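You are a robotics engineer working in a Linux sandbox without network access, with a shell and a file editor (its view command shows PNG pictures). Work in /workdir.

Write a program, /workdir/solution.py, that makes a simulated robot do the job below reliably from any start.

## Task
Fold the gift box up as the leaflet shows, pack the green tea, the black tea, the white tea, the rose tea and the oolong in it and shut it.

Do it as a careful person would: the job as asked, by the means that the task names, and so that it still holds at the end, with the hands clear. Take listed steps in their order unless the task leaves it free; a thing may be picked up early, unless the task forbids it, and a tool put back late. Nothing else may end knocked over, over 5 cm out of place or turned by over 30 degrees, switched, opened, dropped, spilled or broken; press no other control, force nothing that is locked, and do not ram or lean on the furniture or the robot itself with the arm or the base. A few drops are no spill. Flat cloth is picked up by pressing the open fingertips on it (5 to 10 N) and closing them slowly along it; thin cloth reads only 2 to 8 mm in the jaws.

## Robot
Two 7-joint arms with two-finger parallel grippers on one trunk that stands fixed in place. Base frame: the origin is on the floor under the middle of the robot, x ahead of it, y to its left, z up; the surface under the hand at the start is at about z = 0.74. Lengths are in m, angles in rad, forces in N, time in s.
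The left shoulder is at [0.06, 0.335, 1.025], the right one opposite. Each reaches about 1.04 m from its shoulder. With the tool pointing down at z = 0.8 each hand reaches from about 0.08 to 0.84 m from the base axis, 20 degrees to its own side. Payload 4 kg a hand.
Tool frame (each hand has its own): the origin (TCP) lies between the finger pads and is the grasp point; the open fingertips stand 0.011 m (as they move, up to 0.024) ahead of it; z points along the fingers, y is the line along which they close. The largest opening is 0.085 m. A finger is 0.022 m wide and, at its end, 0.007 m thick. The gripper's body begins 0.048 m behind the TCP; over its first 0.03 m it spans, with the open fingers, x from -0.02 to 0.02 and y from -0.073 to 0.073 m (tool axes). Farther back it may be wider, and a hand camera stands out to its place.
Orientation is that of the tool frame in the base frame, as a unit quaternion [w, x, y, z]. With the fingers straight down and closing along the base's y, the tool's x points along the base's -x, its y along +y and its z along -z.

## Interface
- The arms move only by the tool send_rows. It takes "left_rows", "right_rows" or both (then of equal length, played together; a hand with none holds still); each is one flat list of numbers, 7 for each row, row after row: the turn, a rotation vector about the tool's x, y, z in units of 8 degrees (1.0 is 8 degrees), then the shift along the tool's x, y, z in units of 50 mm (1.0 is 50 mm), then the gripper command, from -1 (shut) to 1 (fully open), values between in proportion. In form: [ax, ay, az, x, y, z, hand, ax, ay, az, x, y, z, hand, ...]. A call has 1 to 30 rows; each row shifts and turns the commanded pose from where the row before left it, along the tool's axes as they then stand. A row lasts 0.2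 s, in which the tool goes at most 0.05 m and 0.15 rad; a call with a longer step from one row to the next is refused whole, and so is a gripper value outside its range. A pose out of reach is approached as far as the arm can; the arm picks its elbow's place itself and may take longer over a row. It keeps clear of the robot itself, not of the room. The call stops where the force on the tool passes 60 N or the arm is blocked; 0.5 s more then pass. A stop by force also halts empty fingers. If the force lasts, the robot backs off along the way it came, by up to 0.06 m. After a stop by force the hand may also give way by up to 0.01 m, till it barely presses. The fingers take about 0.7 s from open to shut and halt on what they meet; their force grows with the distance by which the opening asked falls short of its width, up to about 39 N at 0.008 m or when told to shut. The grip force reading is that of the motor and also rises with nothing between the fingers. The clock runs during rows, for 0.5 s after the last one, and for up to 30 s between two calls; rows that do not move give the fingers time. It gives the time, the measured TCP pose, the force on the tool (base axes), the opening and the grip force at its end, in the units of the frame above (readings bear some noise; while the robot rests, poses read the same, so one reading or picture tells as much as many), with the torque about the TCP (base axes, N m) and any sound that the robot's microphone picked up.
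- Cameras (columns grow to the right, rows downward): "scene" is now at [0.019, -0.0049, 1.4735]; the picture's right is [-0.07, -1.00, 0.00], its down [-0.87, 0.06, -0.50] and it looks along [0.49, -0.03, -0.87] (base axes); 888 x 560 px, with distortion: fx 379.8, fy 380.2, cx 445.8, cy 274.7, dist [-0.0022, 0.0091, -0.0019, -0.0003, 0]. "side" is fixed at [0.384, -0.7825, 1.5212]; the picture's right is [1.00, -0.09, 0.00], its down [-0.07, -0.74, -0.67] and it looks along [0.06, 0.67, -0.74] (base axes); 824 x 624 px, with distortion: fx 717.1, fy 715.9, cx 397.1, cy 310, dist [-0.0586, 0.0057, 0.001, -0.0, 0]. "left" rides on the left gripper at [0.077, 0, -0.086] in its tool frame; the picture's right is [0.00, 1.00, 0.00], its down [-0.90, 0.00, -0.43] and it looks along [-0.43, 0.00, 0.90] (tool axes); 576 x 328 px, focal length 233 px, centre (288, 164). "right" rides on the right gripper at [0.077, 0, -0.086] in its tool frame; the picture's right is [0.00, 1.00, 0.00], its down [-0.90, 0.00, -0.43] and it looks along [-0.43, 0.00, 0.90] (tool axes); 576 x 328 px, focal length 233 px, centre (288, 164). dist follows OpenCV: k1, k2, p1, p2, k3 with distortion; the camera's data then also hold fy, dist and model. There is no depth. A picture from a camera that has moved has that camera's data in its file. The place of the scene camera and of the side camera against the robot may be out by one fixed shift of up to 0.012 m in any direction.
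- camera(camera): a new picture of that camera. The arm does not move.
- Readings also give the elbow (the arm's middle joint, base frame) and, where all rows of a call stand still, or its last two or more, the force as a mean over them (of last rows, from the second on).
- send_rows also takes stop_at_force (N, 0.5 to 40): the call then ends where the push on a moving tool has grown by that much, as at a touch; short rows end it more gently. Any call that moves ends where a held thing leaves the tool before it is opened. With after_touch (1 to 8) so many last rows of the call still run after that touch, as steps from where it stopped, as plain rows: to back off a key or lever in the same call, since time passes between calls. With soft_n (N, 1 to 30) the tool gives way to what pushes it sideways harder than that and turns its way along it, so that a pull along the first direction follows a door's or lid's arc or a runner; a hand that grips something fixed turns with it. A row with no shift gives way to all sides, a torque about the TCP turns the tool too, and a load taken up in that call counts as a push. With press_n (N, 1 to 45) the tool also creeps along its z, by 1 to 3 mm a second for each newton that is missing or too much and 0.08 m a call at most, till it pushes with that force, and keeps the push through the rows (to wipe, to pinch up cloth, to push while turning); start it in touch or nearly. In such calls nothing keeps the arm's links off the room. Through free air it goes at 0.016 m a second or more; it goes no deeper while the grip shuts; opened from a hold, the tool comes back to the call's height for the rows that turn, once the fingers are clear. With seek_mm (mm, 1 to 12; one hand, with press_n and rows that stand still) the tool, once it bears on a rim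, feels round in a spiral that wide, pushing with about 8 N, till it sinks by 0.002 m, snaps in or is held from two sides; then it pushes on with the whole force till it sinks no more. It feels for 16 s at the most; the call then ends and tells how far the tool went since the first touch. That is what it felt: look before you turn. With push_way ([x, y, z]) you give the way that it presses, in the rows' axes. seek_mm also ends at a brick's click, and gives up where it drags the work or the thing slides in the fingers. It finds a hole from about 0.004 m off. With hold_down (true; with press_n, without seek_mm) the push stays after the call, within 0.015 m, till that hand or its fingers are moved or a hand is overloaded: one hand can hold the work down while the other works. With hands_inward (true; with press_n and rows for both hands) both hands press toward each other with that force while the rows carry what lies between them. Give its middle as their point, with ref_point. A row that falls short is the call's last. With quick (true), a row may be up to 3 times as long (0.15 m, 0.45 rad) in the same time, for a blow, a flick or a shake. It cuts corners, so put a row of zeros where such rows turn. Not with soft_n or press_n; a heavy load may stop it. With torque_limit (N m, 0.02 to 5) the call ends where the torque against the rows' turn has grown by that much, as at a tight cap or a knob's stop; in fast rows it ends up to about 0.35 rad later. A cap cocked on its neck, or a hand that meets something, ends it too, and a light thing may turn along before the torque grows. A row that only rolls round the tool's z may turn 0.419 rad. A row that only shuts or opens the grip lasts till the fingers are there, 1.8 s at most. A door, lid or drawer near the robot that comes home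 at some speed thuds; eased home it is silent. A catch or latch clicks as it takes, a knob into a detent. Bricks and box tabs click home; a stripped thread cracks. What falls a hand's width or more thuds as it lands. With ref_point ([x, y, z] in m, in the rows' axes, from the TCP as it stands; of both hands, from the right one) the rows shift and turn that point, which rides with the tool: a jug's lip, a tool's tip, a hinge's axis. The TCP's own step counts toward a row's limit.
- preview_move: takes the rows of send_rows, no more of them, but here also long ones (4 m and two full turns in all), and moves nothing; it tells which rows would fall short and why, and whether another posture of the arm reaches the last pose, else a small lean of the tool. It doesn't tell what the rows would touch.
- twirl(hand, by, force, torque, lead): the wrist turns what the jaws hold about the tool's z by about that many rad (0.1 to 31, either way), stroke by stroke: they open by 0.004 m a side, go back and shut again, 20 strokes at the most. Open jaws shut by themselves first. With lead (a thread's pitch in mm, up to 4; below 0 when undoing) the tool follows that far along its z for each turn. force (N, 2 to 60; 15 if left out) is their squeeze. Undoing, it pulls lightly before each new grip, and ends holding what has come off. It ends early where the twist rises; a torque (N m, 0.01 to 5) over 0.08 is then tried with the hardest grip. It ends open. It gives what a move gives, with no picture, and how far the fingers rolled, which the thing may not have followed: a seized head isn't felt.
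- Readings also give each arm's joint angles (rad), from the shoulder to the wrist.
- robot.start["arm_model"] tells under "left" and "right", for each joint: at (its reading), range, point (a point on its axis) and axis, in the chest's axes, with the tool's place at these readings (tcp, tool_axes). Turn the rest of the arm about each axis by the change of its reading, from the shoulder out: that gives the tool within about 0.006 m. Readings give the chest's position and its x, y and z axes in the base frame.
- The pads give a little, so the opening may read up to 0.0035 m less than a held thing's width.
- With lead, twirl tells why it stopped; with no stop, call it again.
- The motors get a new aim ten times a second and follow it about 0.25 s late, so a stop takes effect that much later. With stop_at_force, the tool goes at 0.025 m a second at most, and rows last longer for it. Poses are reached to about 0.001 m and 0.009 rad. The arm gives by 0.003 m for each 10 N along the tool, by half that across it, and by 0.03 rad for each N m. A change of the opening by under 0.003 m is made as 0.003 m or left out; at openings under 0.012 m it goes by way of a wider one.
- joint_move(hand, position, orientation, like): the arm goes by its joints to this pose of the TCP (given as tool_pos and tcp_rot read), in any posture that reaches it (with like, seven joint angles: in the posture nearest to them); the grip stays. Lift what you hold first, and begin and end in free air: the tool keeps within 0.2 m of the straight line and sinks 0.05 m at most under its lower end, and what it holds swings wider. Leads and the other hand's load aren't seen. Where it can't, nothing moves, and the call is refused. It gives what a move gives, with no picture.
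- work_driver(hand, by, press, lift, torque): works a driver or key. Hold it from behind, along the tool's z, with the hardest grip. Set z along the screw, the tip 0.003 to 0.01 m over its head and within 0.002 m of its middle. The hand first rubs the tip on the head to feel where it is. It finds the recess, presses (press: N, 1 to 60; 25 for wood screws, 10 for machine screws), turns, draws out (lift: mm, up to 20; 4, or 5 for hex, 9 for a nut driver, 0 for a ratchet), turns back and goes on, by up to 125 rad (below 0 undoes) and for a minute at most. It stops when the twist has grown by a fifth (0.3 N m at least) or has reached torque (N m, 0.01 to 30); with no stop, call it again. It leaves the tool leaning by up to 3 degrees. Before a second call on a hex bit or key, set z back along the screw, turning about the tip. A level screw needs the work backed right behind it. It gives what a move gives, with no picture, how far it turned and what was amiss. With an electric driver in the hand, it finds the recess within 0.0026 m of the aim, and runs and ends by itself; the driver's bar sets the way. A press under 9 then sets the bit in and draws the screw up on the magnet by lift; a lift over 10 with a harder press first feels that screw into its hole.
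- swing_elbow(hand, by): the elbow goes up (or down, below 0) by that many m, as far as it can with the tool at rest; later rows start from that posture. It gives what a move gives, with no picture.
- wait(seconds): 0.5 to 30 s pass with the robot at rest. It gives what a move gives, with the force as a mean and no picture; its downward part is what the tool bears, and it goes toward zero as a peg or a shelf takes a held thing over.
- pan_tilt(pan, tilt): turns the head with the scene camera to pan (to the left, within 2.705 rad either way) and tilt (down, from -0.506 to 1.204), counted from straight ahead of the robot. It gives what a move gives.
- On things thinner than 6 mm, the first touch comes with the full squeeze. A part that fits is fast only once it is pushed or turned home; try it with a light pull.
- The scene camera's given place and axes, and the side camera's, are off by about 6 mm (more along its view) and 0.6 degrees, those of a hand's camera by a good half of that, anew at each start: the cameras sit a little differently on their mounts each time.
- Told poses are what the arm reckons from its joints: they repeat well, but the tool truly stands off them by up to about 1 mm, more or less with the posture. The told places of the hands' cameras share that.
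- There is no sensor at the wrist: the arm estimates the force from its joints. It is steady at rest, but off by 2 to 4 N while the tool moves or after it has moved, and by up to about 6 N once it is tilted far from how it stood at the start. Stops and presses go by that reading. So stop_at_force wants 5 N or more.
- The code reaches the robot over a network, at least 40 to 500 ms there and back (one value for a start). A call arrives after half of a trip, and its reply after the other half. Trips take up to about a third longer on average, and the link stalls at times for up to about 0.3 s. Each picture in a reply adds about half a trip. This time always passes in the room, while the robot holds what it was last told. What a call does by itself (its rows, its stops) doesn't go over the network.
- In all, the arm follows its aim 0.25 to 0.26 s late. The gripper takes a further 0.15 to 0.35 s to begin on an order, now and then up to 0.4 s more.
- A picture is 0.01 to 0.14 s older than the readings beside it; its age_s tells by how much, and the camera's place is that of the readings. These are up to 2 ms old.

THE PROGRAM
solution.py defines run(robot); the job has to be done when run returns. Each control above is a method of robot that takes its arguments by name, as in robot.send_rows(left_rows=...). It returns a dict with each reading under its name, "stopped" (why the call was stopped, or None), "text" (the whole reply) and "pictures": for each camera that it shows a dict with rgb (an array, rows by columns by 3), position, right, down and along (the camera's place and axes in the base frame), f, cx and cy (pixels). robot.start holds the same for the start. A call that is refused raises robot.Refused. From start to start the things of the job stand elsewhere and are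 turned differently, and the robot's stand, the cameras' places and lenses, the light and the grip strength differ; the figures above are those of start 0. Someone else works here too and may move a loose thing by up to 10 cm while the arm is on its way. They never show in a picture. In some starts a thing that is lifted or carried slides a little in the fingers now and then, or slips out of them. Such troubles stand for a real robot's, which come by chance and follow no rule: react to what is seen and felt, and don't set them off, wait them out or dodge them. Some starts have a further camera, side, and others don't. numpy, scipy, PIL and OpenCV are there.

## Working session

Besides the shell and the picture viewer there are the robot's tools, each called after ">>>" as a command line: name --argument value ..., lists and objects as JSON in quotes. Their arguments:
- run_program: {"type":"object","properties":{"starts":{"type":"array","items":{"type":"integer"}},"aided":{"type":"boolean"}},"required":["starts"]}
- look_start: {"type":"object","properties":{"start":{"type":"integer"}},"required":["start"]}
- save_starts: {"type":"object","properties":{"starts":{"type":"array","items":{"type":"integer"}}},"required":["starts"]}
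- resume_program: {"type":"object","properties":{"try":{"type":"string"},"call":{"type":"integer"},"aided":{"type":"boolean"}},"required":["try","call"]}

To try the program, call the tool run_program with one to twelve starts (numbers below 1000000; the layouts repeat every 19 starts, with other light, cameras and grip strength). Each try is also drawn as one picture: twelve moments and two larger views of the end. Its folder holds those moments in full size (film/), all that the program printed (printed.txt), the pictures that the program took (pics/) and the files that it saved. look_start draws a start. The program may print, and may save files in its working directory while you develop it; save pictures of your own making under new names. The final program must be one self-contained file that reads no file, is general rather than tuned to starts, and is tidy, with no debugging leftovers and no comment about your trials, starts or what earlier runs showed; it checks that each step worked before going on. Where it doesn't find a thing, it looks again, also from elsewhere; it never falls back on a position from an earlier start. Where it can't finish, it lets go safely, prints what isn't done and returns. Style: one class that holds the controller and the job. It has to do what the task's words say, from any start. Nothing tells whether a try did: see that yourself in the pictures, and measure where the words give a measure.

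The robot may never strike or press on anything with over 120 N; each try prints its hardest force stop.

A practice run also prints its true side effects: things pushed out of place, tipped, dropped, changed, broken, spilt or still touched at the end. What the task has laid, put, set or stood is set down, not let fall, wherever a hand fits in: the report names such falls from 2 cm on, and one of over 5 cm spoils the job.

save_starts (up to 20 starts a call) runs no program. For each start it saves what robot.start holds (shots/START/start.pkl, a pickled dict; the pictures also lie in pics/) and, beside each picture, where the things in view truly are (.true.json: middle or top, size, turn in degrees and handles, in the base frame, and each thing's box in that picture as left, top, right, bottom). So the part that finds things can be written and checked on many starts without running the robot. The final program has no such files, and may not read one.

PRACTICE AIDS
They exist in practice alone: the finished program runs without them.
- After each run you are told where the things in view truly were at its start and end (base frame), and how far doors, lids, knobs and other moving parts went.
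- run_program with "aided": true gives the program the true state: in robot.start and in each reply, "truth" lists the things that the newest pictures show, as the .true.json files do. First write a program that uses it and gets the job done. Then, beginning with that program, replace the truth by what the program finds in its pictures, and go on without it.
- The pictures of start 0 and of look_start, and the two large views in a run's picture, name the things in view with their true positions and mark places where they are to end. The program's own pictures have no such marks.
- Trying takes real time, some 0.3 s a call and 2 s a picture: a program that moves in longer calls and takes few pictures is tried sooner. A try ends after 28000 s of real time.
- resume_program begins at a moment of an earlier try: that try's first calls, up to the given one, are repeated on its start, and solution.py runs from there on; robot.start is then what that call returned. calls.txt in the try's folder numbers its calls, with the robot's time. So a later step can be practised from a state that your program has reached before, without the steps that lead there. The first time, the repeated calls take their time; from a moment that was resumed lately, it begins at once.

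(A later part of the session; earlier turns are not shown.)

>>> run_program --starts '[13,12,5,17,3,7]' --aided true

```text
start 13: the program ran to its end; ended at 800 s after 397 calls; force stops 0; side effects: none; picture: runs/074_start13/film.png
truly, at the start (base frame, m): gift box middle [0.57, -0.022, 0.741], turned -59.0 degrees; green tea middle [0.402, 0.208, 0.748], turned 24.0 degrees; gift box inside top [0.572, -0.021, 0.743], turned -59.0 degrees; black tea middle [0.506, 0.18, 0.748], turned -114.0 degrees; white tea middle [0.541, 0.363, 0.748], turned 116.0 degrees; rose tea middle [0.693, -0.244, 0.748], turned 160.0 degrees; oolong middle [0.472, -0.256, 0.748], turned -156.0 degrees; gift box right front ear middle [0.537, -0.172, 0.741], turned to -0.0 degrees (shut 90.0, open 0.0); gift box left back ear middle [0.601, 0.128, 0.741], turned to 0.0 degrees (shut 90.0, open 0.0); gift box left side middle [0.513, 0.076, 0.741], turned to 0.0 degrees (shut 90.0, open 0.0); gift box inner wall middle [0.439, -0.099, 0.741], turned to 0.0 degrees (shut 90.0, open 0.0); gift box wall top middle [0.46, -0.087, 0.741], turned to -0.0 degrees (shut 90.0, open 0.0); gift box front wall middle [0.482, -0.074, 0.741], turned to -0.0 degrees (shut 90.0, open 0.0); gift box right side middle [0.628, -0.119, 0.741], turned to 0.0 degrees (shut 90.0, open 0.0); gift box left lid wing middle [0.693, 0.171, 0.741], turned to 0.0 degrees (shut 90.0, open 0.0); gift box left front ear middle [0.422, 0.022, 0.741], turned to -0.0 degrees (shut 90.0, open 0.0)
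truly, at the end (base frame, m): gift box middle [0.419, -0.053, 0.741], turned -90.0 degrees; green tea middle [0.455, -0.001, 0.751], turned 0.0 degrees; gift box inside top [0.421, -0.053, 0.743], turned -90.0 degrees; black tea middle [0.391, 0.0, 0.751], turned -90.0 degrees; white tea middle [0.423, -0.053, 0.751], turned 90.0 degrees; rose tea middle [0.454, -0.106, 0.751], turned -180.0 degrees; oolong middle [0.391, -0.106, 0.751], turned 180.0 degrees; gift box wall top middle [0.34, -0.053, 0.784], turned to 91.2 degrees (shut 90.0, open 0.0); gift box lid flap middle [0.349, -0.053, 0.768], turned to 86.7 degrees (shut 90.0, open 0.0); gift box front wall middle [0.337, -0.053, 0.763], turned to 89.3 degrees (shut 90.0, open 0.0); gift box inner wall middle [0.344, -0.053, 0.763], turned to 87.9 degrees (shut 90.0, open 0.0); gift box left front ear middle [0.341, 0.011, 0.763], turned to 89.5 degrees (shut 90.0, open 0.0); gift box lid middle [0.426, -0.053, 0.785], turned to 92.6 degrees (shut 90.0, open 0.0); gift box right lid wing middle [0.423, -0.141, 0.769], turned to 89.1 degrees (shut 90.0, open 0.0); gift box left lid wing middle [0.423, 0.034, 0.769], turned to 87.7 degrees (shut 90.0, open 0.0); gift box right side middle [0.419, -0.145, 0.763], turned to 89.4 degrees (shut 90.0, open 0.0)
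truly, parts that move: gift box right front ear turns from 90 (shut) to 0 (open) degrees: -0 at the start, -42.1 to 162.7 on the way, 89.5 at the end; gift box left back ear turns from 90 (shut) to 0 (open) degrees: 0 at the start, -44.9 to 165.1 on the way, 89.3 at the end; gift box left side turns from 90 (shut) to 0 (open) degrees: 0 at the start, 0 to 150.8 on the way, 89.4 at the end; gift box inner wall turns from 90 (shut) to 0 (open) degrees: 0 at the start, -0.5 to 99.9 on the way, 87.9 at the end; gift box wall top turns from 90 (shut) to 0 (open) degrees: -0 at the start, -0 to 99.9 on the way, 91.2 at the end; gift box front wall turns from 90 (shut) to 0 (open) degrees: -0 at the start, -0 to 90.9 on the way, 89.3 at the end; gift box right side turns from 90 (shut) to 0 (open) degrees: 0 at the start, 0 to 150.1 on the way, 89.4 at the end; gift box left lid wing turns from 90 (shut) to 0 (open) degrees: 0 at the start, 0 to 153 on the way, 87.7 at the end
The box is folded, packed and shut.
LOOK 395 792s q0.77 [420.5 -56.1  -0.2] err[ 1.5 -3.1 -0.2] A=89 B=90 C=90 D=87 E=92 F=129 ls=90 lfe=90 lbe=102/89 lw=88 rs=87 rfe=91 rbe=89 rw=88 !white tea[-10.  -1. -90.] !rose tea[ 46.  31. 270.]
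{'lw': 88, 'ls': 89, 'rw': 89, 'rs': 89, 'lbe': 89, 'rbe': 89, 'lfe': 90, 'E': 93, 'D': 87, 'B': 91, 'F': 87, 'A': 89, 'C': 88}

start 12: the program ran to its end; ended at 675 s after 402 calls; force stops 0; side effects: none; picture: runs/074_start12/film.png
truly, at the start (base frame, m): gift box middle [0.471, -0.014, 0.741], turned -84.0 degrees; green tea middle [0.501, 0.21, 0.748], turned 168.0 degrees; gift box inside top [0.473, -0.014, 0.743], turned -84.0 degrees; black tea middle [0.411, 0.303, 0.748], turned -75.0 degrees; white tea middle [0.583, 0.335, 0.748], turned 116.0 degrees; rose tea middle [0.588, -0.208, 0.748], turned -134.0 degrees; oolong middle [0.475, -0.318, 0.748], turned -174.0 degrees; gift box right side middle [0.482, -0.126, 0.741], turned to 0.0 degrees (shut 90.0, open 0.0); gift box right back ear middle [0.584, -0.116, 0.741], turned to 0.0 degrees (shut 90.0, open 0.0); gift box right front ear middle [0.378, -0.137, 0.741], turned to -0.0 degrees (shut 90.0, open 0.0); gift box back wall middle [0.574, -0.004, 0.741], turned to -0.0 degrees (shut 90.0, open 0.0); gift box right lid wing middle [0.685, -0.097, 0.741], turned to 0.0 degrees (shut 90.0, open 0.0); gift box front wall middle [0.368, -0.024, 0.741], turned to -0.0 degrees (shut 90.0, open 0.0); gift box left side middle [0.46, 0.099, 0.741], turned to 0.0 degrees (shut 90.0, open 0.0); gift box wall top middle [0.344, -0.027, 0.741], turned to -0.0 degrees (shut 90.0, open 0.0); gift box lid middle [0.671, 0.006, 0.741], turned to 0.0 degrees (shut 90.0, open 0.0)
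truly, at the end (base frame, m): gift box middle [0.419, -0.055, 0.741], turned -90.0 degrees; green tea middle [0.456, -0.001, 0.751], turned -180.0 degrees; gift box inside top [0.421, -0.055, 0.743], turned -90.0 degrees; black tea middle [0.391, -0.002, 0.751], turned -89.0 degrees; white tea middle [0.425, -0.054, 0.751], turned 91.0 degrees; rose tea middle [0.457, -0.108, 0.751], turned -89.0 degrees; oolong middle [0.394, -0.108, 0.751], turned -179.0 degrees; gift box wall top middle [0.341, -0.055, 0.784], turned to 90.9 degrees (shut 90.0, open 0.0); gift box lid flap middle [0.349, -0.055, 0.769], turned to 86.9 degrees (shut 90.0, open 0.0); gift box front wall middle [0.337, -0.055, 0.763], turned to 89.3 degrees (shut 90.0, open 0.0); gift box inner wall middle [0.344, -0.055, 0.763], turned to 88.1 degrees (shut 90.0, open 0.0); gift box left front ear middle [0.34, 0.009, 0.763], turned to 89.5 degrees (shut 90.0, open 0.0); gift box right front ear middle [0.341, -0.12, 0.763], turned to 89.5 degrees (shut 90.0, open 0.0); gift box lid middle [0.426, -0.055, 0.785], turned to 92.4 degrees (shut 90.0, open 0.0); gift box left lid wing middle [0.423, 0.032, 0.769], turned to 89.3 degrees (shut 90.0, open 0.0); gift box right lid wing middle [0.424, -0.142, 0.769], turned to 89.7 degrees (shut 90.0, open 0.0)
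truly, parts that move: gift box right side turns from 90 (shut) to 0 (open) degrees: 0 at the start, 0 to 152.1 on the way, 89.6 at the end; gift box right back ear turns from 90 (shut) to 0 (open) degrees: 0 at the start, -49.4 to 163.7 on the way, 89.3 at the end; gift box right front ear turns from 90 (shut) to 0 (open) degrees: -0 at the start, -49.5 to 164.8 on the way, 89.5 at the end; gift box back wall turns from 90 (shut) to 0 (open) degrees: -0 at the start, -0.1 to 90.6 on the way, 87 at the end; gift box right lid wing turns from 90 (shut) to 0 (open) degrees: 0 at the start, 0 to 157.2 on the way, 89.7 at the end; gift box front wall turns from 90 (shut) to 0 (open) degrees: -0 at the start, -0 to 90.7 on the way, 89.3 at the end; gift box left side turns from 90 (shut) to 0 (open) degrees: 0 at the start, 0 to 148.7 on the way, 89.6 at the end; gift box wall top turns from 90 (shut) to 0 (open) degrees: -0 at the start, -0.4 to 98.4 on the way, 90.9 at the end
slide the blank into place: the jaws have missed the rose tea
The box is folded, packed and shut.
LOOK 400 669s q0.87 [421.2 -55.4   0.3] err[ 2.2 -0.4  0.3] A=86 B=90 C=90 D=88 E=91 F=129 ls=90 lfe=91 lbe=90 lw=89 rs=89 rfe=92/90 rbe=91 rw=88 !black tea[394. 383.  89.] !white tea[-12.   0. -91.] !rose tea[-41.   3.  89.]
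{'lw': 89, 'rw': 90, 'ls': 90, 'rs': 90, 'lbe': 89, 'rbe': 89, 'rfe': 90, 'lfe': 90, 'E': 92, 'B': 91, 'F': 87, 'A': 89, 'C': 88}

start 5: the program ran to its end; ended at 773 s after 390 calls; force stops 0; side effects: none; picture: runs/074_start5/film.png
truly, at the start (base frame, m): gift box middle [0.409, -0.12, 0.741], turned -89.0 degrees; green tea middle [0.479, 0.141, 0.748], turned -113.0 degrees; gift box inside top [0.41, -0.12, 0.743], turned -89.0 degrees; black tea middle [0.392, 0.185, 0.748], turned -13.0 degrees; white tea middle [0.311, 0.141, 0.748], turned -151.0 degrees; rose tea middle [0.297, -0.299, 0.748], turned -27.0 degrees; oolong middle [0.458, -0.391, 0.748], turned -77.0 degrees; gift box right back ear middle [0.513, -0.232, 0.741], turned to 0.0 degrees (shut 90.0, open 0.0); gift box right side middle [0.41, -0.233, 0.741], turned to 0.0 degrees (shut 90.0, open 0.0); gift box right lid wing middle [0.614, -0.221, 0.741], turned to 0.0 degrees (shut 90.0, open 0.0); gift box left back ear middle [0.51, -0.006, 0.741], turned to 0.0 degrees (shut 90.0, open 0.0); gift box left lid wing middle [0.611, -0.014, 0.741], turned to 0.0 degrees (shut 90.0, open 0.0); gift box back wall middle [0.512, -0.119, 0.741], turned to -0.0 degrees (shut 90.0, open 0.0); gift box left side middle [0.407, -0.007, 0.741], turned to 0.0 degrees (shut 90.0, open 0.0); gift box lid middle [0.61, -0.118, 0.741], turned to 0.0 degrees (shut 90.0, open 0.0); gift box right front ear middle [0.305, -0.234, 0.741], turned to -0.0 degrees (shut 90.0, open 0.0)
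truly, at the end (base frame, m): gift box middle [0.418, -0.053, 0.741], turned -90.0 degrees; green tea middle [0.454, 0.0, 0.751], turned -90.0 degrees; gift box inside top [0.42, -0.053, 0.743], turned -90.0 degrees; black tea middle [0.391, 0.0, 0.751], turned -1.0 degrees; white tea middle [0.422, -0.052, 0.751], turned -180.0 degrees; rose tea middle [0.454, -0.106, 0.751], turned 0.0 degrees; oolong middle [0.39, -0.108, 0.751], turned -90.0 degrees; gift box wall top middle [0.339, -0.053, 0.785], turned to 84.0 degrees (shut 90.0, open 0.0); gift box lid flap middle [0.348, -0.053, 0.77], turned to 87.2 degrees (shut 90.0, open 0.0); gift box front wall middle [0.336, -0.053, 0.763], turned to 89.3 degrees (shut 90.0, open 0.0); gift box inner wall middle [0.343, -0.053, 0.764], turned to 95.0 degrees (shut 90.0, open 0.0); gift box right front ear middle [0.339, -0.118, 0.763], turned to 89.5 degrees (shut 90.0, open 0.0); gift box left front ear middle [0.34, 0.012, 0.763], turned to 89.5 degrees (shut 90.0, open 0.0); gift box lid middle [0.425, -0.053, 0.786], turned to 92.0 degrees (shut 90.0, open 0.0); gift box right lid wing middle [0.422, -0.141, 0.769], turned to 87.9 degrees (shut 90.0, open 0.0); gift box right side middle [0.417, -0.145, 0.763], turned to 89.0 degrees (shut 90.0, open 0.0)
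truly, parts that move: gift box right back ear turns from 90 (shut) to 0 (open) degrees: 0 at the start, -49.6 to 164 on the way, 89.3 at the end; gift box right side turns from 90 (shut) to 0 (open) degrees: 0 at the start, 0 to 152.1 on the way, 89 at the end; gift box right lid wing turns from 90 (shut) to 0 (open) degrees: 0 at the start, 0 to 153.4 on the way, 87.9 at the end; gift box left back ear turns from 90 (shut) to 0 (open) degrees: 0 at the start, -45.8 to 163.9 on the way, 89.3 at the end; gift box left lid wing turns from 90 (shut) to 0 (open) degrees: 0 at the start, 0 to 157.6 on the way, 90.3 at the end; gift box back wall turns from 90 (shut) to 0 (open) degrees: -0 at the start, -0.1 to 90.6 on the way, 86.9 at the end; gift box left side turns from 90 (shut) to 0 (open) degrees: 0 at the start, 0 to 151.1 on the way, 89 at the end; gift box lid turns from 90 (shut) to 0 (open) degrees: 0 at the start, -0.1 to 92 on the way, 92 at the end
The box is folded, packed and shut.
LOOK 388 761s q0.71 [418.8 -54.4   0.1] err[ 0.8 -1.4  0.1] A=87 B=90 C=90 D=89 E=90 F=62 ls=91 lfe=85/90 lbe=96/89 lw=89 rs=86/89 rfe=94/90 rbe=94/89 rw=86 !white tea[ 27.  25. 270.] !rose tea[-71.  67.  90.]
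{'lw': 90, 'ls': 89, 'rw': 88, 'rs': 89, 'lbe': 89, 'rbe': 89, 'lfe': 90, 'rfe': 90, 'E': 92, 'B': 84, 'F': 87, 'A': 89, 'C': 95}

start 17: the program ran to its end; ended at 796 s after 452 calls; force stops 0; side effects: none; picture: runs/074_start17/film.png
truly, at the start (base frame, m): gift box middle [0.527, 0.014, 0.741], turned -114.0 degrees; green tea middle [0.424, 0.232, 0.748], turned 153.0 degrees; gift box inside top [0.528, 0.013, 0.743], turned -114.0 degrees; black tea middle [0.647, 0.199, 0.748], turned 10.0 degrees; white tea middle [0.309, 0.211, 0.748], turned 162.0 degrees; rose tea middle [0.318, -0.223, 0.748], turned 98.0 degrees; oolong middle [0.488, -0.233, 0.748], turned 134.0 degrees; gift box right back ear middle [0.574, -0.131, 0.741], turned to 0.0 degrees (shut 90.0, open 0.0); gift box right side middle [0.48, -0.089, 0.741], turned to 0.0 degrees (shut 90.0, open 0.0); gift box left front ear middle [0.477, 0.16, 0.741], turned to -0.0 degrees (shut 90.0, open 0.0); gift box right lid wing middle [0.67, -0.164, 0.741], turned to 0.0 degrees (shut 90.0, open 0.0); gift box left side middle [0.573, 0.117, 0.741], turned to 0.0 degrees (shut 90.0, open 0.0); gift box back wall middle [0.621, -0.029, 0.741], turned to -0.0 degrees (shut 90.0, open 0.0); gift box right front ear middle [0.384, -0.045, 0.741], turned to -0.0 degrees (shut 90.0, open 0.0); gift box lid middle [0.71, -0.069, 0.741], turned to 0.0 degrees (shut 90.0, open 0.0); gift box left back ear middle [0.667, 0.075, 0.741], turned to 0.0 degrees (shut 90.0, open 0.0)
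truly, at the end (base frame, m): gift box middle [0.418, -0.054, 0.741], turned -90.0 degrees; green tea middle [0.453, -0.001, 0.751], turned -180.0 degrees; gift box inside top [0.419, -0.054, 0.743], turned -90.0 degrees; black tea middle [0.39, -0.001, 0.751], turned 1.0 degrees; white tea middle [0.421, -0.053, 0.751], turned -179.0 degrees; rose tea middle [0.453, -0.108, 0.751], turned 91.0 degrees; oolong middle [0.389, -0.106, 0.751], turned -180.0 degrees; gift box wall top middle [0.339, -0.054, 0.785], turned to 90.6 degrees (shut 90.0, open 0.0); gift box lid flap middle [0.347, -0.054, 0.77], turned to 87.1 degrees (shut 90.0, open 0.0); gift box front wall middle [0.336, -0.054, 0.763], turned to 89.3 degrees (shut 90.0, open 0.0); gift box inner wall middle [0.343, -0.054, 0.763], turned to 88.4 degrees (shut 90.0, open 0.0); gift box right front ear middle [0.339, -0.119, 0.763], turned to 89.5 degrees (shut 90.0, open 0.0); gift box left front ear middle [0.339, 0.011, 0.763], turned to 89.5 degrees (shut 90.0, open 0.0); gift box lid middle [0.425, -0.054, 0.786], turned to 92.1 degrees (shut 90.0, open 0.0); gift box right lid wing middle [0.422, -0.141, 0.769], turned to 89.5 degrees (shut 90.0, open 0.0); gift box left lid wing middle [0.422, 0.034, 0.769], turned to 87.4 degrees (shut 90.0, open 0.0)
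truly, parts that move: gift box right back ear turns from 90 (shut) to 0 (open) degrees: 0 at the start, -41.1 to 163.8 on the way, 89.3 at the end; gift box right side turns from 90 (shut) to 0 (open) degrees: 0 at the start, -0.1 to 149.9 on the way, 89.4 at the end; gift box left front ear turns from 90 (shut) to 0 (open) degrees: -0 at the start, -41.8 to 168.2 on the way, 89.5 at the end; gift box right lid wing turns from 90 (shut) to 0 (open) degrees: 0 at the start, 0 to 156.7 on the way, 89.5 at the end; gift box left side turns from 90 (shut) to 0 (open) degrees: 0 at the start, -0.1 to 150 on the way, 89.4 at the end; gift box back wall turns from 90 (shut) to 0 (open) degrees: -0 at the start, -0.1 to 90.6 on the way, 86.9 at the end; gift box right front ear turns from 90 (shut) to 0 (open) degrees: -0 at the start, -41.2 to 169.4 on the way, 89.5 at the end; gift box lid turns from 90 (shut) to 0 (open) degrees: 0 at the start, 0 to 92.1 on the way, 92.1 at the end
slide the blank into place: the rose tea is no longer there
slide the blank into place: the rose tea is no longer there
slide the blank into place: stopped in row 4 (right hand): the held thing left the tool; the commanded pose is now the measured one
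pack the white tea: stopped in row 8 (left hand): the held thing left the tool; the commanded pose is now the measured one
The box is folded, packed and shut.
LOOK 450 789s q0.76 [418.2 -54.3   0.5] err[ 0.2 -0.3  0.5] A=88 B=90 C=90 D=88 E=91 F=61 ls=90 lfe=91 lbe=96/89 lw=88 rs=87 rfe=96/90 rbe=93/89 rw=87 !white tea[ 51.  -1. 179.] !rose tea[-68.  33.  -1.]
{'lw': 87, 'ls': 89, 'rw': 90, 'rs': 89, 'lbe': 89, 'rbe': 89, 'lfe': 90, 'rfe': 90, 'E': 92, 'B': 91, 'F': 87, 'A': 89, 'C': 88}

start 3: the program ran to its end; ended at 692 s after 399 calls; force stops 0; side effects: none; picture: runs/074_start3/film.png
truly, at the start (base frame, m): gift box middle [0.46, -0.075, 0.741], turned -68.0 degrees; green tea middle [0.483, 0.139, 0.748], turned 49.0 degrees; gift box inside top [0.462, -0.074, 0.743], turned -68.0 degrees; black tea middle [0.61, 0.169, 0.748], turned 135.0 degrees; white tea middle [0.406, 0.132, 0.748], turned 58.0 degrees; rose tea middle [0.56, -0.256, 0.748], turned -143.0 degrees; oolong middle [0.471, -0.329, 0.748], turned -153.0 degrees; gift box right front ear middle [0.404, -0.218, 0.741], turned to -0.0 degrees (shut 90.0, open 0.0); gift box right side middle [0.502, -0.18, 0.741], turned to 0.0 degrees (shut 90.0, open 0.0); gift box right back ear middle [0.597, -0.142, 0.741], turned to 0.0 degrees (shut 90.0, open 0.0); gift box front wall middle [0.364, -0.113, 0.741], turned to -0.0 degrees (shut 90.0, open 0.0); gift box wall top middle [0.341, -0.122, 0.741], turned to -0.0 degrees (shut 90.0, open 0.0); gift box inner wall middle [0.318, -0.131, 0.741], turned to -0.0 degrees (shut 90.0, open 0.0); gift box left back ear middle [0.514, 0.068, 0.741], turned to 0.0 degrees (shut 90.0, open 0.0); gift box left side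 middle [0.419, 0.031, 0.741], turned to 0.0 degrees (shut 90.0, open 0.0); gift box back wall middle [0.556, -0.037, 0.741], turned to -0.0 degrees (shut 90.0, open 0.0)
truly, at the end (base frame, m): gift box middle [0.42, -0.053, 0.741], turned -89.0 degrees; green tea middle [0.455, 0.001, 0.751], turned 92.0 degrees; gift box inside top [0.421, -0.053, 0.743], turned -89.0 degrees; white tea middle [0.424, -0.052, 0.751], turned 91.0 degrees; rose tea middle [0.456, -0.105, 0.751], turned -179.0 degrees; oolong middle [0.393, -0.107, 0.751], turned -179.0 degrees; gift box wall top middle [0.341, -0.054, 0.785], turned to 89.4 degrees (shut 90.0, open 0.0); gift box lid flap middle [0.349, -0.054, 0.768], turned to 86.6 degrees (shut 90.0, open 0.0); gift box front wall middle [0.338, -0.054, 0.763], turned to 89.3 degrees (shut 90.0, open 0.0); gift box inner wall middle [0.345, -0.054, 0.763], turned to 89.6 degrees (shut 90.0, open 0.0); gift box right front ear middle [0.342, -0.119, 0.763], turned to 89.5 degrees (shut 90.0, open 0.0); gift box left front ear middle [0.34, 0.011, 0.763], turned to 89.5 degrees (shut 90.0, open 0.0); gift box lid middle [0.427, -0.052, 0.785], turned to 92.8 degrees (shut 90.0, open 0.0); gift box right lid wing middle [0.425, -0.138, 0.768], turned to 93.6 degrees (shut 90.0, open 0.0); gift box left lid wing middle [0.423, 0.035, 0.768], turned to 88.7 degrees (shut 90.0, open 0.0); gift box right side middle [0.421, -0.144, 0.763], turned to 89.1 degrees (shut 90.0, open 0.0)
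truly, parts that move: gift box right front ear turns from 90 (shut) to 0 (open) degrees: -0 at the start, -50.9 to 165.3 on the way, 89.5 at the end; gift box right side turns from 90 (shut) to 0 (open) degrees: 0 at the start, -0.1 to 152.5 on the way, 89.1 at the end; gift box right back ear turns from 90 (shut) to 0 (open) degrees: 0 at the start, -50.8 to 163.9 on the way, 89.3 at the end; gift box front wall turns from 90 (shut) to 0 (open) degrees: -0 at the start, -0 to 90.9 on the way, 89.3 at the end; gift box wall top turns from 90 (shut) to 0 (open) degrees: -0 at the start, -0 to 98.5 on the way, 89.4 at the end; gift box inner wall turns from 90 (shut) to 0 (open) degrees: -0 at the start, -0.1 to 108.3 on the way, 89.6 at the end; gift box left back ear turns from 90 (shut) to 0 (open) degrees: 0 at the start, -42.3 to 162 on the way, 89.3 at the end; gift box left side turns from 90 (shut) to 0 (open) degrees: 0 at the start, -0.1 to 150.2 on the way, 89.1 at the end
The box is folded, packed and shut.
LOOK 397 683s q0.71 [420.2 -53.2   1.2] err[ 0.2 -0.2  0.2] A=87 B=90 C=90 D=87 E=92 F=127 ls=87 lfe=93/90 lbe=90 lw=89 rs=88 rfe=94/90 rbe=102/89 rw=94 !white tea[26. 28. -1.] !rose tea[ 45.  33. 269.]
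{'lw': 89, 'ls': 89, 'rw': 94, 'rs': 89, 'lbe': 89, 'rbe': 89, 'lfe': 90, 'rfe': 90, 'E': 93, 'D': 87, 'B': 89, 'F': 87, 'A': 89, 'C': 90}

start 7: the program ran to its end; ended at 835 s after 422 calls; force stops 0; side effects: none; picture: runs/074_start7/film.png
truly, at the start (base frame, m): gift box middle [0.453, 0.01, 0.741], turned -64.0 degrees; green tea middle [0.583, 0.365, 0.748], turned -164.0 degrees; gift box inside top [0.455, 0.011, 0.743], turned -64.0 degrees; black tea middle [0.432, 0.232, 0.748], turned 55.0 degrees; white tea middle [0.533, 0.25, 0.748], turned -22.0 degrees; rose tea middle [0.566, -0.332, 0.748], turned 157.0 degrees; oolong middle [0.658, -0.125, 0.748], turned -130.0 degrees; gift box right side middle [0.502, -0.092, 0.741], turned to 0.0 degrees (shut 90.0, open 0.0); gift box right front ear middle [0.407, -0.137, 0.741], turned to -0.0 degrees (shut 90.0, open 0.0); gift box right back ear middle [0.594, -0.047, 0.741], turned to 0.0 degrees (shut 90.0, open 0.0); gift box left back ear middle [0.496, 0.156, 0.741], turned to 0.0 degrees (shut 90.0, open 0.0); gift box left lid wing middle [0.592, 0.192, 0.741], turned to 0.0 degrees (shut 90.0, open 0.0); gift box front wall middle [0.36, -0.035, 0.741], turned to -0.0 degrees (shut 90.0, open 0.0); gift box wall top middle [0.338, -0.045, 0.741], turned to -0.0 degrees (shut 90.0, open 0.0); gift box back wall middle [0.546, 0.055, 0.741], turned to -0.0 degrees (shut 90.0, open 0.0); gift box left side middle [0.404, 0.112, 0.741], turned to 0.0 degrees (shut 90.0, open 0.0)
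truly, at the end (base frame, m): gift box middle [0.467, -0.055, 0.741], turned -90.0 degrees; green tea middle [0.583, 0.365, 0.748], turned -164.0 degrees; gift box inside top [0.469, -0.055, 0.743], turned -90.0 degrees; black tea middle [0.432, 0.232, 0.748], turned 55.0 degrees; white tea middle [0.525, 0.285, 0.748], turned -22.0 degrees; rose tea middle [0.566, -0.332, 0.748], turned 157.0 degrees; oolong middle [0.632, -0.269, 0.748], turned -130.0 degrees; gift box left side middle [0.468, 0.042, 0.763], turned to 76.2 degrees (shut 90.0, open 0.0); gift box right side middle [0.466, -0.149, 0.763], turned to 84.1 degrees (shut 90.0, open 0.0); gift box right lid wing middle [0.632, -0.144, 0.832], turned to 87.0 degrees (shut 90.0, open 0.0); gift box left lid wing middle [0.634, 0.03, 0.832], turned to 91.7 degrees (shut 90.0, open 0.0); gift box left front ear middle [0.386, 0.016, 0.769], turned to 82.2 degrees (shut 90.0, open 0.0); gift box right front ear middle [0.385, -0.121, 0.766], turned to 82.3 degrees (shut 90.0, open 0.0); gift box left back ear middle [0.545, 0.017, 0.768], turned to 91.5 degrees (shut 90.0, open 0.0); gift box right back ear middle [0.545, -0.125, 0.765], turned to 90.0 degrees (shut 90.0, open 0.0); gift box inner wall middle [0.347, -0.054, 0.777], turned to 51.4 degrees (shut 90.0, open 0.0)
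truly, parts that move: gift box right side turns from 90 (shut) to 0 (open) degrees: 0 at the start, 0 to 148.7 on the way, 84.1 at the end; gift box right front ear turns from 90 (shut) to 0 (open) degrees: -0 at the start, -36.3 to 163.9 on the way, 82.3 at the end; gift box right back ear turns from 90 (shut) to 0 (open) degrees: 0 at the start, -36.2 to 161.1 on the way, 90 at the end; gift box left back ear turns from 90 (shut) to 0 (open) degrees: 0 at the start, -39 to 160.7 on the way, 91.5 at the end; gift box left lid wing turns from 90 (shut) to 0 (open) degrees: 0 at the start, 0 to 159.9 on the way, 91.7 at the end; gift box front wall turns from 90 (shut) to 0 (open) degrees: -0 at the start, -0 to 90.9 on the way, 13.1 at the end; gift box wall top turns from 90 (shut) to 0 (open) degrees: -0 at the start, -0.4 to 98.5 on the way, 45 at the end; gift box back wall turns from 90 (shut) to 0 (open) degrees: -0 at the start, -0.1 to -0 on the way, -0.1 at the end
slide the blank into place: the oolong is no longer there
fold the flap in: the box seems to have moved
fold the flap in: the box seems to have moved
raise the back wall: the box seems to have moved
raise the back wall: the box seems to have moved
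raise the back wall: the box seems to have moved
raise the back wall: the box seems to have moved
raise the back wall: the box seems to have moved
Stopped: could not raise the back wall. Not done: folding the lid, packing the teas, shutting the box.
LOOK 420 826s q0.56 [454.  -54.8  -0.5] err[-13.    0.2  -0.5] A=91 B=90 C=90/51 D=23 E=18 F=33 ls=76 lfe=88/82 lbe=90 lw=92 rs=82 rfe=92/82 rbe=87/90 rw=85 !green tea
```

```bash
cd /workdir; grep -v "park\|view_from\|hold_down\|JOINTS" runs/074_start7/log.txt | cut -c1-190 | awk '/crease_front/{f=1} f' | sed -n '9,75p'
```

```text
164 340s crease_front |l [-58,0,70] F[1,2,0] w0 g17 box(1,4,2,-0)  
LOOK 169 346s q0.91 [455.8 -47.    0.3] err[-0.2 -0.   0.3] B=27 C=35/15 ls=84 lfe=89/92 lbe=91 rs=83 rfe=92 rbe=88 !green tea
170 355s roll_front |l [1,10,65] F[1,0,0] w0 g17 |r [-134,-30,87] F[0,0,1] w85 g0   
177 367s roll_front |r [-92,-29,25] F[-12,2,4] w86 g1 B=49  
178 372s roll_front |r [-55,-29,66] F[-5,-1,-1] w85 g1 B=45 A=82  
179 374s roll_front |r [-68,-30,50] F[-3,0,-1] w40 g1 A=87  
180 375s roll_front |r [-67,-30,46] F[-2,1,0] w37 g0 B=57 C=17  
181 376s roll_front |r [-65,-30,44] F[-1,0,2] w37 g0 B=62 C=20 A=89 rfe=95  
182 378s roll_front |r [-65,-29,40] F[-2,0,2] w35 g0 B=70 C=24 A=91 rfe=98  
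183 380s roll_front |l [-52,15,41] F[4,2,4] w0 g17 C=29 B=82 rfe=94 lfe=94 ls=88 rs=88  
184 382s roll_front |r [-54,-30,37] F[0,1,-2] w55 g0   
185 383s roll_front |l [-51,15,31] F[2,2,4] w0 g17 C=31 B=94 ls=90 rs=90  
186 384s roll_front |l [-53,14,26] F[5,2,8] w0 g17 C=38 B=98  
187 386s roll_front |l [-58,15,21] F[4,2,7] w0 g17 C=50  
188 387s roll_front |r [-60,-30,34] F[-2,0,1] w51 g2 box(-4,1,1,1) C=48 rfe=92 lfe=92  
189 389s roll_front |r [-60,-30,5] F[-4,0,1] w52 g2 box(-4,2,1,2)  
190 391s roll_front |r [-67,-30,4] F[-4,2,1] w37 g2 box(-3,3,1,3)  
191 392s roll_front |r [-69,-29,4] F[-3,2,0] w28 g3 box(-1,3,2,2) C=56 rfe=90 lfe=90  
193 394s roll_front |l [-62,15,17] F[1,1,3] w0 g17 |r [-71,-30,5] F[-2,1,-1] w26 g4 box(-2,2,2,2) C=61 A=89  
193 394s roll_front |r [-71,-30,5] F[-2,1,-1] w26 g4 box(-2,2,2,2)  
194 399s roll_front |l [-78,69,64] F[3,1,-2] w0 g18   
195 401s roll_front |r [-72,-30,6] F[0,0,0] w25 g11 B=96  
196 402s roll_front |r [-75,-30,7] F[0,-1,-1] w22 g14 box(-3,0,3,-0) C=75 B=88  
197 404s roll_front |r [-76,-30,7] F[0,1,1] w20 g16 box(-3,0,3,-0) C=82 B=83  
198 405s roll_front |r [-78,-30,7] F[0,2,0] w20 g16 box(-4,0,3,-0) C=84  
199 406s roll_front |r [-80,-30,8] F[0,1,0] w19 g14 box(-6,0,3,-0) C=87 B=80  
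200 407s roll_front |r [-79,-30,5] F[1,0,2] w16 g20 box(-4,0,1,-0) C=96 B=74 ls=88 rs=88  
201 408s roll_front |l [-78,67,55] F[2,1,-1] w0 g17 box(-4,0,1,-0)  
202 410s roll_front |l [-78,68,52] F[0,5,28] w0 g17 box(-4,0,1,-0) C=99 B=73  
203 412s roll_front |r [-80,-30,5] F[-3,-1,4] w15 g10 box(-4,0,1,-0)  
204 414s roll_front |r [-80,-30,5] F[0,-1,4] w14 g21 box(-4,0,1,-0)  
205 416s roll_front |l [-77,67,52] F[-1,7,40] w0 g17 box(-4,0,1,-0) C=101  
206 418s roll_front |r [-80,-30,5] F[-2,-1,4] w14 g9 box(-4,0,1,-0)  
207 420s roll_front |r [-80,-30,5] F[1,-1,3] w14 g21 box(-4,0,1,-0)  
208 422s roll_front |l [-77,67,52] F[0,8,50] w0 g17 box(-4,0,1,-0) C=103  
209 424s roll_front |r [-80,-30,5] F[-5,-1,4] w14 g9 box(-4,0,1,-0)  
210 426s roll_front |r [-80,-30,5] F[0,-1,3] w13 g21 box(-4,0,1,-0) B=71  
211 429s roll_front |r [-79,-30,4] F[-3,0,0] w15 g1 box(-4,0,2,-0)  
212 430s roll_front |l [-77,67,52] F[2,3,27] w0 g17 box(-3,0,2,1)  
213 432s roll_front |r [-73,-30,6] F[0,0,-1] w75 g0 box(-3,0,2,1)  
214 433s roll_front |r [-74,-30,65] F[1,1,-1] w75 g0 box(-3,0,2,1) C=101  
215 435s roll_front |l [-78,68,71] F[3,0,-1] w0 g18 box(-4,0,2,1)  
LOOK 220 439s q0.85 [452.8 -47.1   0.9] err[ 0.8 -0.1 -0.1] A=89 B=102/72 C=0/101 ls=86 lfe=89 lbe=91 rs=86 rfe=92/90 rbe=88 !green tea
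221 446s lock_front |r [-77,0,70] F[-1,1,-1] w0 g17   
223 450s lock_front |r [-77,0,47] F[-5,-7,31] w0 g11 B=73  
224 451s lock_front |r [-78,0,70] F[-1,1,-1] w0 g18   
LOOK 229 456s q0.88 [452.7 -47.3   0.9] err[ 0.7 -0.3 -0.1] A=90 B=90/73 C=90/100 ls=87 lfe=89 lbe=91 rs=87 rfe=92/90 rbe=88 !green tea
230 463s fold_over |l [211,25,70] F[4,1,-1] w0 g16 |r [212,-85,64] F[1,0,0] w85 g0   
238 472s catch_edge |r [213,-79,2] F[-7,-21,3] w86 g1   
239 474s fold_over |r [213,-62,49] F[-2,-7,4] w86 g1 rw=65  
240 477s fold_over |r [212,-135,43] F[-1,1,1] w0 g15 rw=30  
241 478s fold_over |r [212,-123,4] F[-1,-5,1] w0 g15 rw=32  
242 484s fold_over |r [213,-67,13] F[-2,-6,2] w0 g11 rw=152  
243 488s fold_over |r [212,-117,65] F[0,1,-2] w0 g16 rw=87  
LOOK 248 494s q0.72 [449.  -47.3   0.8] err[ 0.   0.7 -0.2] A=90 B=90/55 C=90/61 ls=85 lfe=89 lbe=91 rs=85 rfe=92/88 rbe=88 rw=86 !green tea
249 503s fold_over |r [213,-25,70] F[0,0,0] w0 g17 |l [212,86,63] F[2,1,1] w85 g0   
257 512s catch_edge |l [214,78,4] F[-5,21,8] w86 g0   
258 515s fold_over |l [214,63,48] F[1,11,11] w86 g1 lw=61  
259 517s fold_over |l [212,135,42] F[2,-1,-1] w0 g16 lw=28  
260 519s fold_over |l [212,123,3] F[2,8,4] w0 g17   
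261 525s fold_over |l [214,67,12] F[2,7,5] w0 g17 lw=160  
262 528s fold_over |l [212,117,65] F[3,1,-1] w0 g16 lw=92  
LOOK 267 534s q0.70 [444.6 -48.1   1.1] err[-0.4 -1.1  0.1] A=90 B=90/55 C=90/61 ls=84 lfe=89 lbe=91 lw=91 rs=84 rfe=92/88 rbe=88 rw=86 !green tea
268 541s drag_tray |r [-77,1,70] F[1,0,-1] w40 g0 A=52  
MOVED?
LOOK 274 546s q0.71 [444.7 -48.1   1.1] err[-0.3 -1.1  0.1] A=90 B=90/55 C=90/61 ls=83 lfe=89 lbe=90 lw=91 rs=84 rfe=92/88 rbe=88 rw=86 !green tea
275 551s drag_tray |r [-77,1,70] F[-1,0,-2] w40 g0   
```

```bash
cd /workdir/runs; for r in 071_start8 072_start6 073_start9 073_start1 073_start12 074_start13 074_start12 074_start5 074_start17 074_start3 074_start7; do echo "$r shut:$(grep -o 'w0 g[0-9]*' $r/log.txt | cut -dg -f2 | sort -n | sed -n '1p;$p' | tr '\n' ' ') flapgrip:$(grep raise_back $r/log.txt | grep -o 'w[0-9] g[0-9]*' | tr '\n' ' ' | cut -c1-40)"; grep "roll_front\|lock_front" $r/log.txt | awk '/\|l \[-7[0-9],6[0-9],6[0-9]\]/{f=1} f' | head -13 | sed -E 's/^[0-9]+ [0-9]+s [a-z_]+ //; s/box\([^)]*\)//; s/[lr]fe=[0-9]+//g; s/[lr]s=[0-9]+//g; s/\|r \[[-0-9]+,[-0-9]+,([0-9]+)\] F\[[^]]*\]/z\1/; s/\|l \[[-0-9]+,[-0-9]+,([0-9]+)\] F\[[-0-9]+,[-0-9]+,([-0-9]+)\] w0 g[0-9]+/L\1:\2N/; s/ +/ /g' | tr '\n' '|' ; echo; done
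```

```text
071_start8 shut:30 36  flapgrip:w3 g39 w3 g38 w3 g39 
L65:-1N |z7 w23 g11 B=30 |z8 w20 g12 B=38 |z8 w15 g11 C=124 B=47 |z8 w12 g12 B=53 |z8 w10 g16 C=121 B=58 |z4 w10 g16 |L52:27N C=120 B=60 |L49:49N C=97 B=84 click, click |z5 w10 g2 C=91 B=89 |z4 w10 g24 |z5 w13 g0 |L49:23N |
072_start6 shut:14 20  flapgrip:w3 g19 w3 g19 w3 g19 
L65:0N |z6 w25 g12 |z7 w22 g16 C=75 B=87 |z8 w20 g18 C=84 B=82 |z7 w16 g18 C=98 B=73 |z7 w9 g14 C=109 B=71 |z4 w9 g14 |L57:-1N |L50:23N C=99 B=82 click, click |z3 w14 g0 C=89 B=90 |L49:21N |z6 w75 g0 |z65 w75 g0 |
073_start9 shut:15 22  flapgrip:w3 g21 w3 g21 w3 g22 
L63:-1N |z7 w24 g16 C=67 B=92 |z8 w20 g16 C=82 B=83 |z8 w16 g15 C=97 B=74 |z8 w9 g3 C=104 B=77 |z8 w9 g14 |z4 w9 g13 |L56:0N |L50:23N C=100 B=81 click, click |z4 w14 g0 C=89 B=90 |L49:19N |z7 w76 g0 |z66 w76 g0 |
073_start1 shut:15 25  flapgrip:w3 g24 w3 g25 w3 g24 
L63:-1N |z5 w24 g15 B=26 |z6 w22 g21 A=91 B=32 |z6 w16 g12 C=125 B=45 |z6 w12 g9 C=122 B=53 |z6 w10 g19 B=58 |z3 w10 g19 C=121 |L55:0N |L52:32N B=60 |z3 w10 g0 C=96 B=83 click, click |z2 w14 g0 |L49:22N |z5 w75 g0 |
073_start12 shut:23 34  flapgrip:w3 g36 w3 g36 w3 g36 
L63:1N |z6 w23 g14 C=71 B=90 |z7 w20 g19 C=84 B=82 |z6 w16 g16 C=98 B=73 |z6 w11 g9 C=108 B=70 |z6 w9 g17 |z3 w9 g16 B=72 |L55:4N |L50:26N C=100 B=81 click, click |z3 w14 g0 C=90 A=91 B=89 |L48:20N |z6 w75 g0 |z65 w75 g0 |
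074_start13 shut:20 30  flapgrip:w3 g31 w3 g30 w3 g30 
L66:1N |z5 w24 g13 C=71 B=90 |z5 w18 g9 C=91 B=78 |z5 w16 g14 C=99 B=73 |L64:1N z7 w9 g4 B=81 click, click |z7 w9 g4 click, click |z7 w9 g18 |z6 w9 g19 |L56:2N |L50:24N |z3 w11 g1 C=90 A=90 B=89 |z3 w9 g17 |L49:34N |
074_start12 shut:29 34  flapgrip:w3 g35 w3 g36 w3 g35 
L63:2N |z6 w23 g14 C=71 B=90 |z7 w20 g15 C=84 B=81 |z7 w16 g19 C=95 B=75 |z8 w10 g2 C=101 B=79 |z7 w9 g16 |z5 w9 g16 click, click |L55:2N |L49:27N C=97 B=83 |z3 w10 g1 A=90 C=90 B=90 |z3 w9 g19 |L49:38N |z4 w11 g1 |
074_start5 shut:26 30  flapgrip:w3 g32 w3 g32 w3 g31 
L63:1N |z6 w24 g13 B=24 |z8 w21 g19 B=30 |z7 w16 g14 C=127 B=42 |z7 w14 g19 B=46 |z8 w10 g18 C=122 B=57 |z4 w10 g17 |L54:1N |L52:36N C=120 B=60 |z4 w10 g2 C=97 B=83 click, click |z3 w14 g0 C=95 B=86 |L50:25N |z6 w75 g0 |
074_start17 shut:19 27  flapgrip:w3 g26 w3 g27 w3 g27 
L65:-1N |z7 w23 g12 C=70 B=91 |z8 w20 g12 C=84 B=82 |z7 w16 g12 C=98 B=73 |L64:-1N z7 w10 g3 B=80 |z7 w10 g3 |z7 w9 g16 click, click |z7 w9 g16 |L56:1N |L49:24N B=84 |z3 w11 g1 C=89 B=90 |z3 w10 g14 |L49:37N |
074_start3 shut:15 21  flapgrip:w3 g20 w3 g20 w3 g20 
L64:0N |z4 w25 g11 C=65 B=94 |z6 w22 g16 C=78 B=85 |z6 w19 g14 C=89 B=78 |z6 w12 g8 C=107 B=70 |z5 w10 g12 C=108 B=72 |z3 w9 g12 |L55:0N B=74 |L50:24N C=97 B=83 click, click |z2 w14 g0 C=89 B=90 |L49:20N |z5 w75 g0 |z63 w75 g0 |
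074_start7 shut:11 18  flapgrip:w7 g0 w7 g0 w3 g16 w3 g17 w3 g16 
L64:-2N |z6 w25 g11 B=96 |z7 w22 g14 C=75 B=88 |z7 w20 g16 C=82 B=83 |z7 w20 g16 C=84 |z8 w19 g14 C=87 B=80 |z5 w16 g20 C=96 B=74 |L55:-1N |L52:28N C=99 B=73 |z5 w15 g10 |z5 w14 g21 |L52:40N C=101 |z5 w14 g9 |
```

```bash
cd /workdir/runs; for r in 074_start12 074_start17 074_start7; do echo == $r; grep -v "JOINTS\|view_from" $r/log.txt | awk '/CAL/{n++} n==1' | grep -v "park *$" | cut -c1-170 | head -34 | grep -v "slide_blank"; done; echo; grep -h "lock_front" 07[234]*/log.txt | grep ",4[0-9]\]" | cut -c1-90
```

```text
== 074_start12
CAL True [471.7 -14.1   5.6] err [ 0.7 -0.1 -0.4] [-0.1 -0.3 -0.2  1.3 -0.7  1.4 -0.1 -0.1 -0.1 -0.9 -2.2  5.1  0.1 -0.1 -0.2  2.8  4.4  0.1]
17 28s move_tea |r [97,-202,131] F[1,-2,1] w64 g0   
18 30s move_tea |r [96,-203,76] F[2,-1,0] w64 g0   
SIGHT rose tea [  1.2   0.  180. ]
20 34s move_tea |r [98,-204,7] F[3,-1,0] w40 g0 rose[152,-241,8]y-135  
21 35s back_off |l [5,276,246] F[1,-3,2] w85 g0   
22 37s back_off |r [98,-203,70] F[1,-1,0] w55 g0   
LOOK 27 42s q0.99 [471.7 -14.    5.6] err[ 0.7  0.  -0.4]  !white tea
28 46s move_tea |r [153,-242,131] F[2,-3,1] w64 g0   
29 47s move_tea |r [152,-241,76] F[2,1,1] w64 g0   
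SIGHT rose tea [  2.   -0.8 181. ]
31 50s move_tea |r [153,-242,7] F[0,-1,6] w44 g20   
32 52s move_tea |r [150,-272,31] F[1,-1,0] w44 g19 rose[150,-272,32]y-134  
33 53s move_tea |r [150,-272,7] F[2,-2,2] w44 g20 rose[150,-272,9]y-134  
34 55s move_tea |r [150,-271,78] F[1,-1,0] w51 g0   
LOOK 40 60s q0.99 [471.7 -14.    5.6] err[ 0.7  0.  -0.4]  !white tea
LOOK 51 77s q0.99 [460.9 -53.3   0.5] err[ 0.9 -0.3 -0.5]  !white tea
== 074_start17
CAL True [526.5  14.3 -24.2] err [-0.5  0.3 -0.2] [ 0.   0.2  0.2  2.8  6.1  4.   0.1 -0.6  0.1 -0.3  0.2 -1.   0.1 -0.  -0.2  1.9  0.2 -0.9]
17 29s move_tea |r [65,-240,132] F[1,1,0] w64 g0   
18 30s move_tea |r [65,-240,75] F[0,0,-1] w64 g0   
SIGHT oolong [  0.8   0.2 -90. ]
20 34s move_tea |r [66,-241,7] F[0,1,-2] w44 g18   
21 35s move_tea |r [84,-273,31] F[0,0,0] w44 g19 oolon[83,-274,33]y134  
22 37s move_tea |r [85,-273,7] F[2,-1,-1] w44 g18 oolon[84,-274,9]y134  
23 39s move_tea |r [85,-274,79] F[0,0,-1] w51 g0   
26 46s move_tea |l [-185,154,132] F[0,1,2] w64 g0   
27 47s move_tea |l [-185,154,76] F[1,1,0] w64 g0   
SIGHT green tea [-0.8  0.8 89. ]
29 51s move_tea |l [-184,158,7] F[2,1,0] w44 g19   
30 53s move_tea |l [-171,220,31] F[1,-1,0] w44 g18 green[-170,219,33]y152  
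31 54s move_tea |l [-171,220,7] F[-1,0,4] w44 g18 green[-171,220,9]y152  
32 57s move_tea |l [-171,220,79] F[-2,-1,-2] w51 g0   
35 62s move_tea |l [-280,89,131] F[2,0,0] w64 g0   
36 64s move_tea |l [-280,88,75] F[-1,2,1] w64 g0   
SIGHT white tea [ 1.  -1.2 90. ]
38 67s move_tea |l [-278,90,7] F[1,0,1] w44 g18   
39 69s move_tea |l [-260,198,31] F[1,-1,0] w44 g18 white[-260,199,33]y162  
40 70s move_tea |l [-259,197,7] F[1,0,2] w44 g18 white[-259,198,9]y162  
41 73s move_tea |l [-259,197,79] F[-1,0,0] w51 g0   
44 80s move_tea |r [309,-62,132] F[-1,-1,0] w64 g0   
45 82s move_tea |r [309,-61,76] F[2,1,0] w64 g0   
LOOK 51 86s q0.98 [526.4  14.5 -24.3] err[-0.6  0.5 -0.3]  !black tea[ -7.  -4. 110.] !rose tea[466.  55. -53.]
52 91s move_tea |r [309,-61,131] F[0,0,-1] w64 g0   
53 92s move_tea |r [309,-61,75] F[0,-1,-1] w64 g0   
LOOK 59 97s q0.98 [526.5  14.3 -24.2] err[-0.5  0.3 -0.2]  !black tea[ -7.  -4. 110.]
60 101s move_tea |r [-95,-302,131] F[1,0,0] w64 g0   
61 102s move_tea |r [-96,-302,77] F[0,1,-1] w64 g0   
SIGHT rose tea [-1.  2.  0.]
63 106s move_tea |r [-95,-301,8] F[0,-1,0] w44 g19   
64 108s move_tea |r [-25,-323,32] F[0,-1,0] w40 g0 rose[-23,-325,8]y98  stopped in row 4 (right hand): the held thing left the tool; the commanded pose is now the
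65 110s back_off |l [-171,195,248] F[-1,-1,-1] w85 g0   
== 074_start7
CAL True [452.8   9.7  25.7] err [-0.2 -0.3 -0.3] [ 0.1 -0.4 -0.   2.6  1.5  7.7 -0.6 -0.1  0.2  0.4 -1.9 -9.1  0.  -0.3  0.2 -1.8  1.  -4. ]
17 36s move_tea |r [126,-208,131] F[0,0,-1] w64 g0   
18 38s move_tea |r [127,-208,76] F[-1,0,0] w64 g0   
20 40s park oolon[73,-201,8]y-129  
LOOK 24 43s q0.95 [452.7   9.6  25.7] err[-0.3 -0.4 -0.3]  !green tea
25 48s move_tea |r [70,-201,132] F[-1,1,-2] w64 g0   
26 50s move_tea |r [70,-201,77] F[-1,1,0] w64 g0   
SIGHT oolong [ -1.5  -0.8 179. ]
28 55s move_tea |r [71,-202,7] F[-1,1,0] w44 g20   
29 57s move_tea |r [39,-329,31] F[-1,1,-1] w44 g20 oolon[41,-329,32]y-130  
30 59s move_tea |r [39,-330,8] F[-3,2,2] w44 g20 oolon[41,-329,8]y-130  
31 61s move_tea |r [39,-330,78] F[-1,1,-2] w51 g0   
34 69s move_tea |l [174,182,131] F[-1,2,1] w64 g0   
35 71s move_tea |l [174,182,77] F[-1,1,1] w64 g0   
SIGHT white tea [  0.2   0.8 270. ]
37 76s move_tea |l [177,182,7] F[-2,-1,2] w44 g20   
38 78s move_tea |l [184,217,31] F[-1,0,0] w44 g20 white[184,217,33]y-22  
39 79s move_tea |l [185,216,7] F[1,1,1] w44 g20 white[185,217,9]y-22  
40 82s move_tea |l [185,217,78] F[2,2,1] w51 g0   
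LOOK 46 87s q0.96 [452.8   9.6  25.7] err[-0.2 -0.4 -0.3]  !green tea
LOOK 57 108s q0.97 [460.6 -53.5  -0. ] err[-0.4 -0.5 -0. ]  !green tea

298 533s lock_front |r [-76,-2,45] F[-1,-4,28] w0 g14 B=90 C=88  
274 531s lock_front |r [-75,0,45] F[-3,-2,33] w0 g20 B=86 C=95  
280 477s lock_front |r [-75,-1,45] F[1,-8,33] w0 g31 B=89 C=90  
314 633s lock_front |r [-75,1,45] F[0,-4,25] w0 g16   
218 372s lock_front |r [-77,0,45] F[-1,-8,32] w0 g31   
305 518s lock_front |r [-77,1,45] F[-1,-6,29] w0 g31   
217 438s lock_front |r [-77,0,46] F[-3,-7,35] w0 g26   
304 614s lock_front |r [-77,0,45] F[-1,-5,32] w0 g26 C=88  
259 457s lock_front |r [-77,1,45] F[-1,-6,32] w0 g22   
347 613s lock_front |r [-77,1,45] F[-2,-6,29] w0 g22   
306 529s lock_front |r [-76,-1,45] F[-1,-5,30] w0 g15 B=89 C=90  
297 587s lock_front |r [-76,-1,45] F[0,-6,32] w0 g27 B=86 C=95  
223 450s lock_front |r [-77,0,47] F[-5,-7,31] w0 g11 B=73  
```

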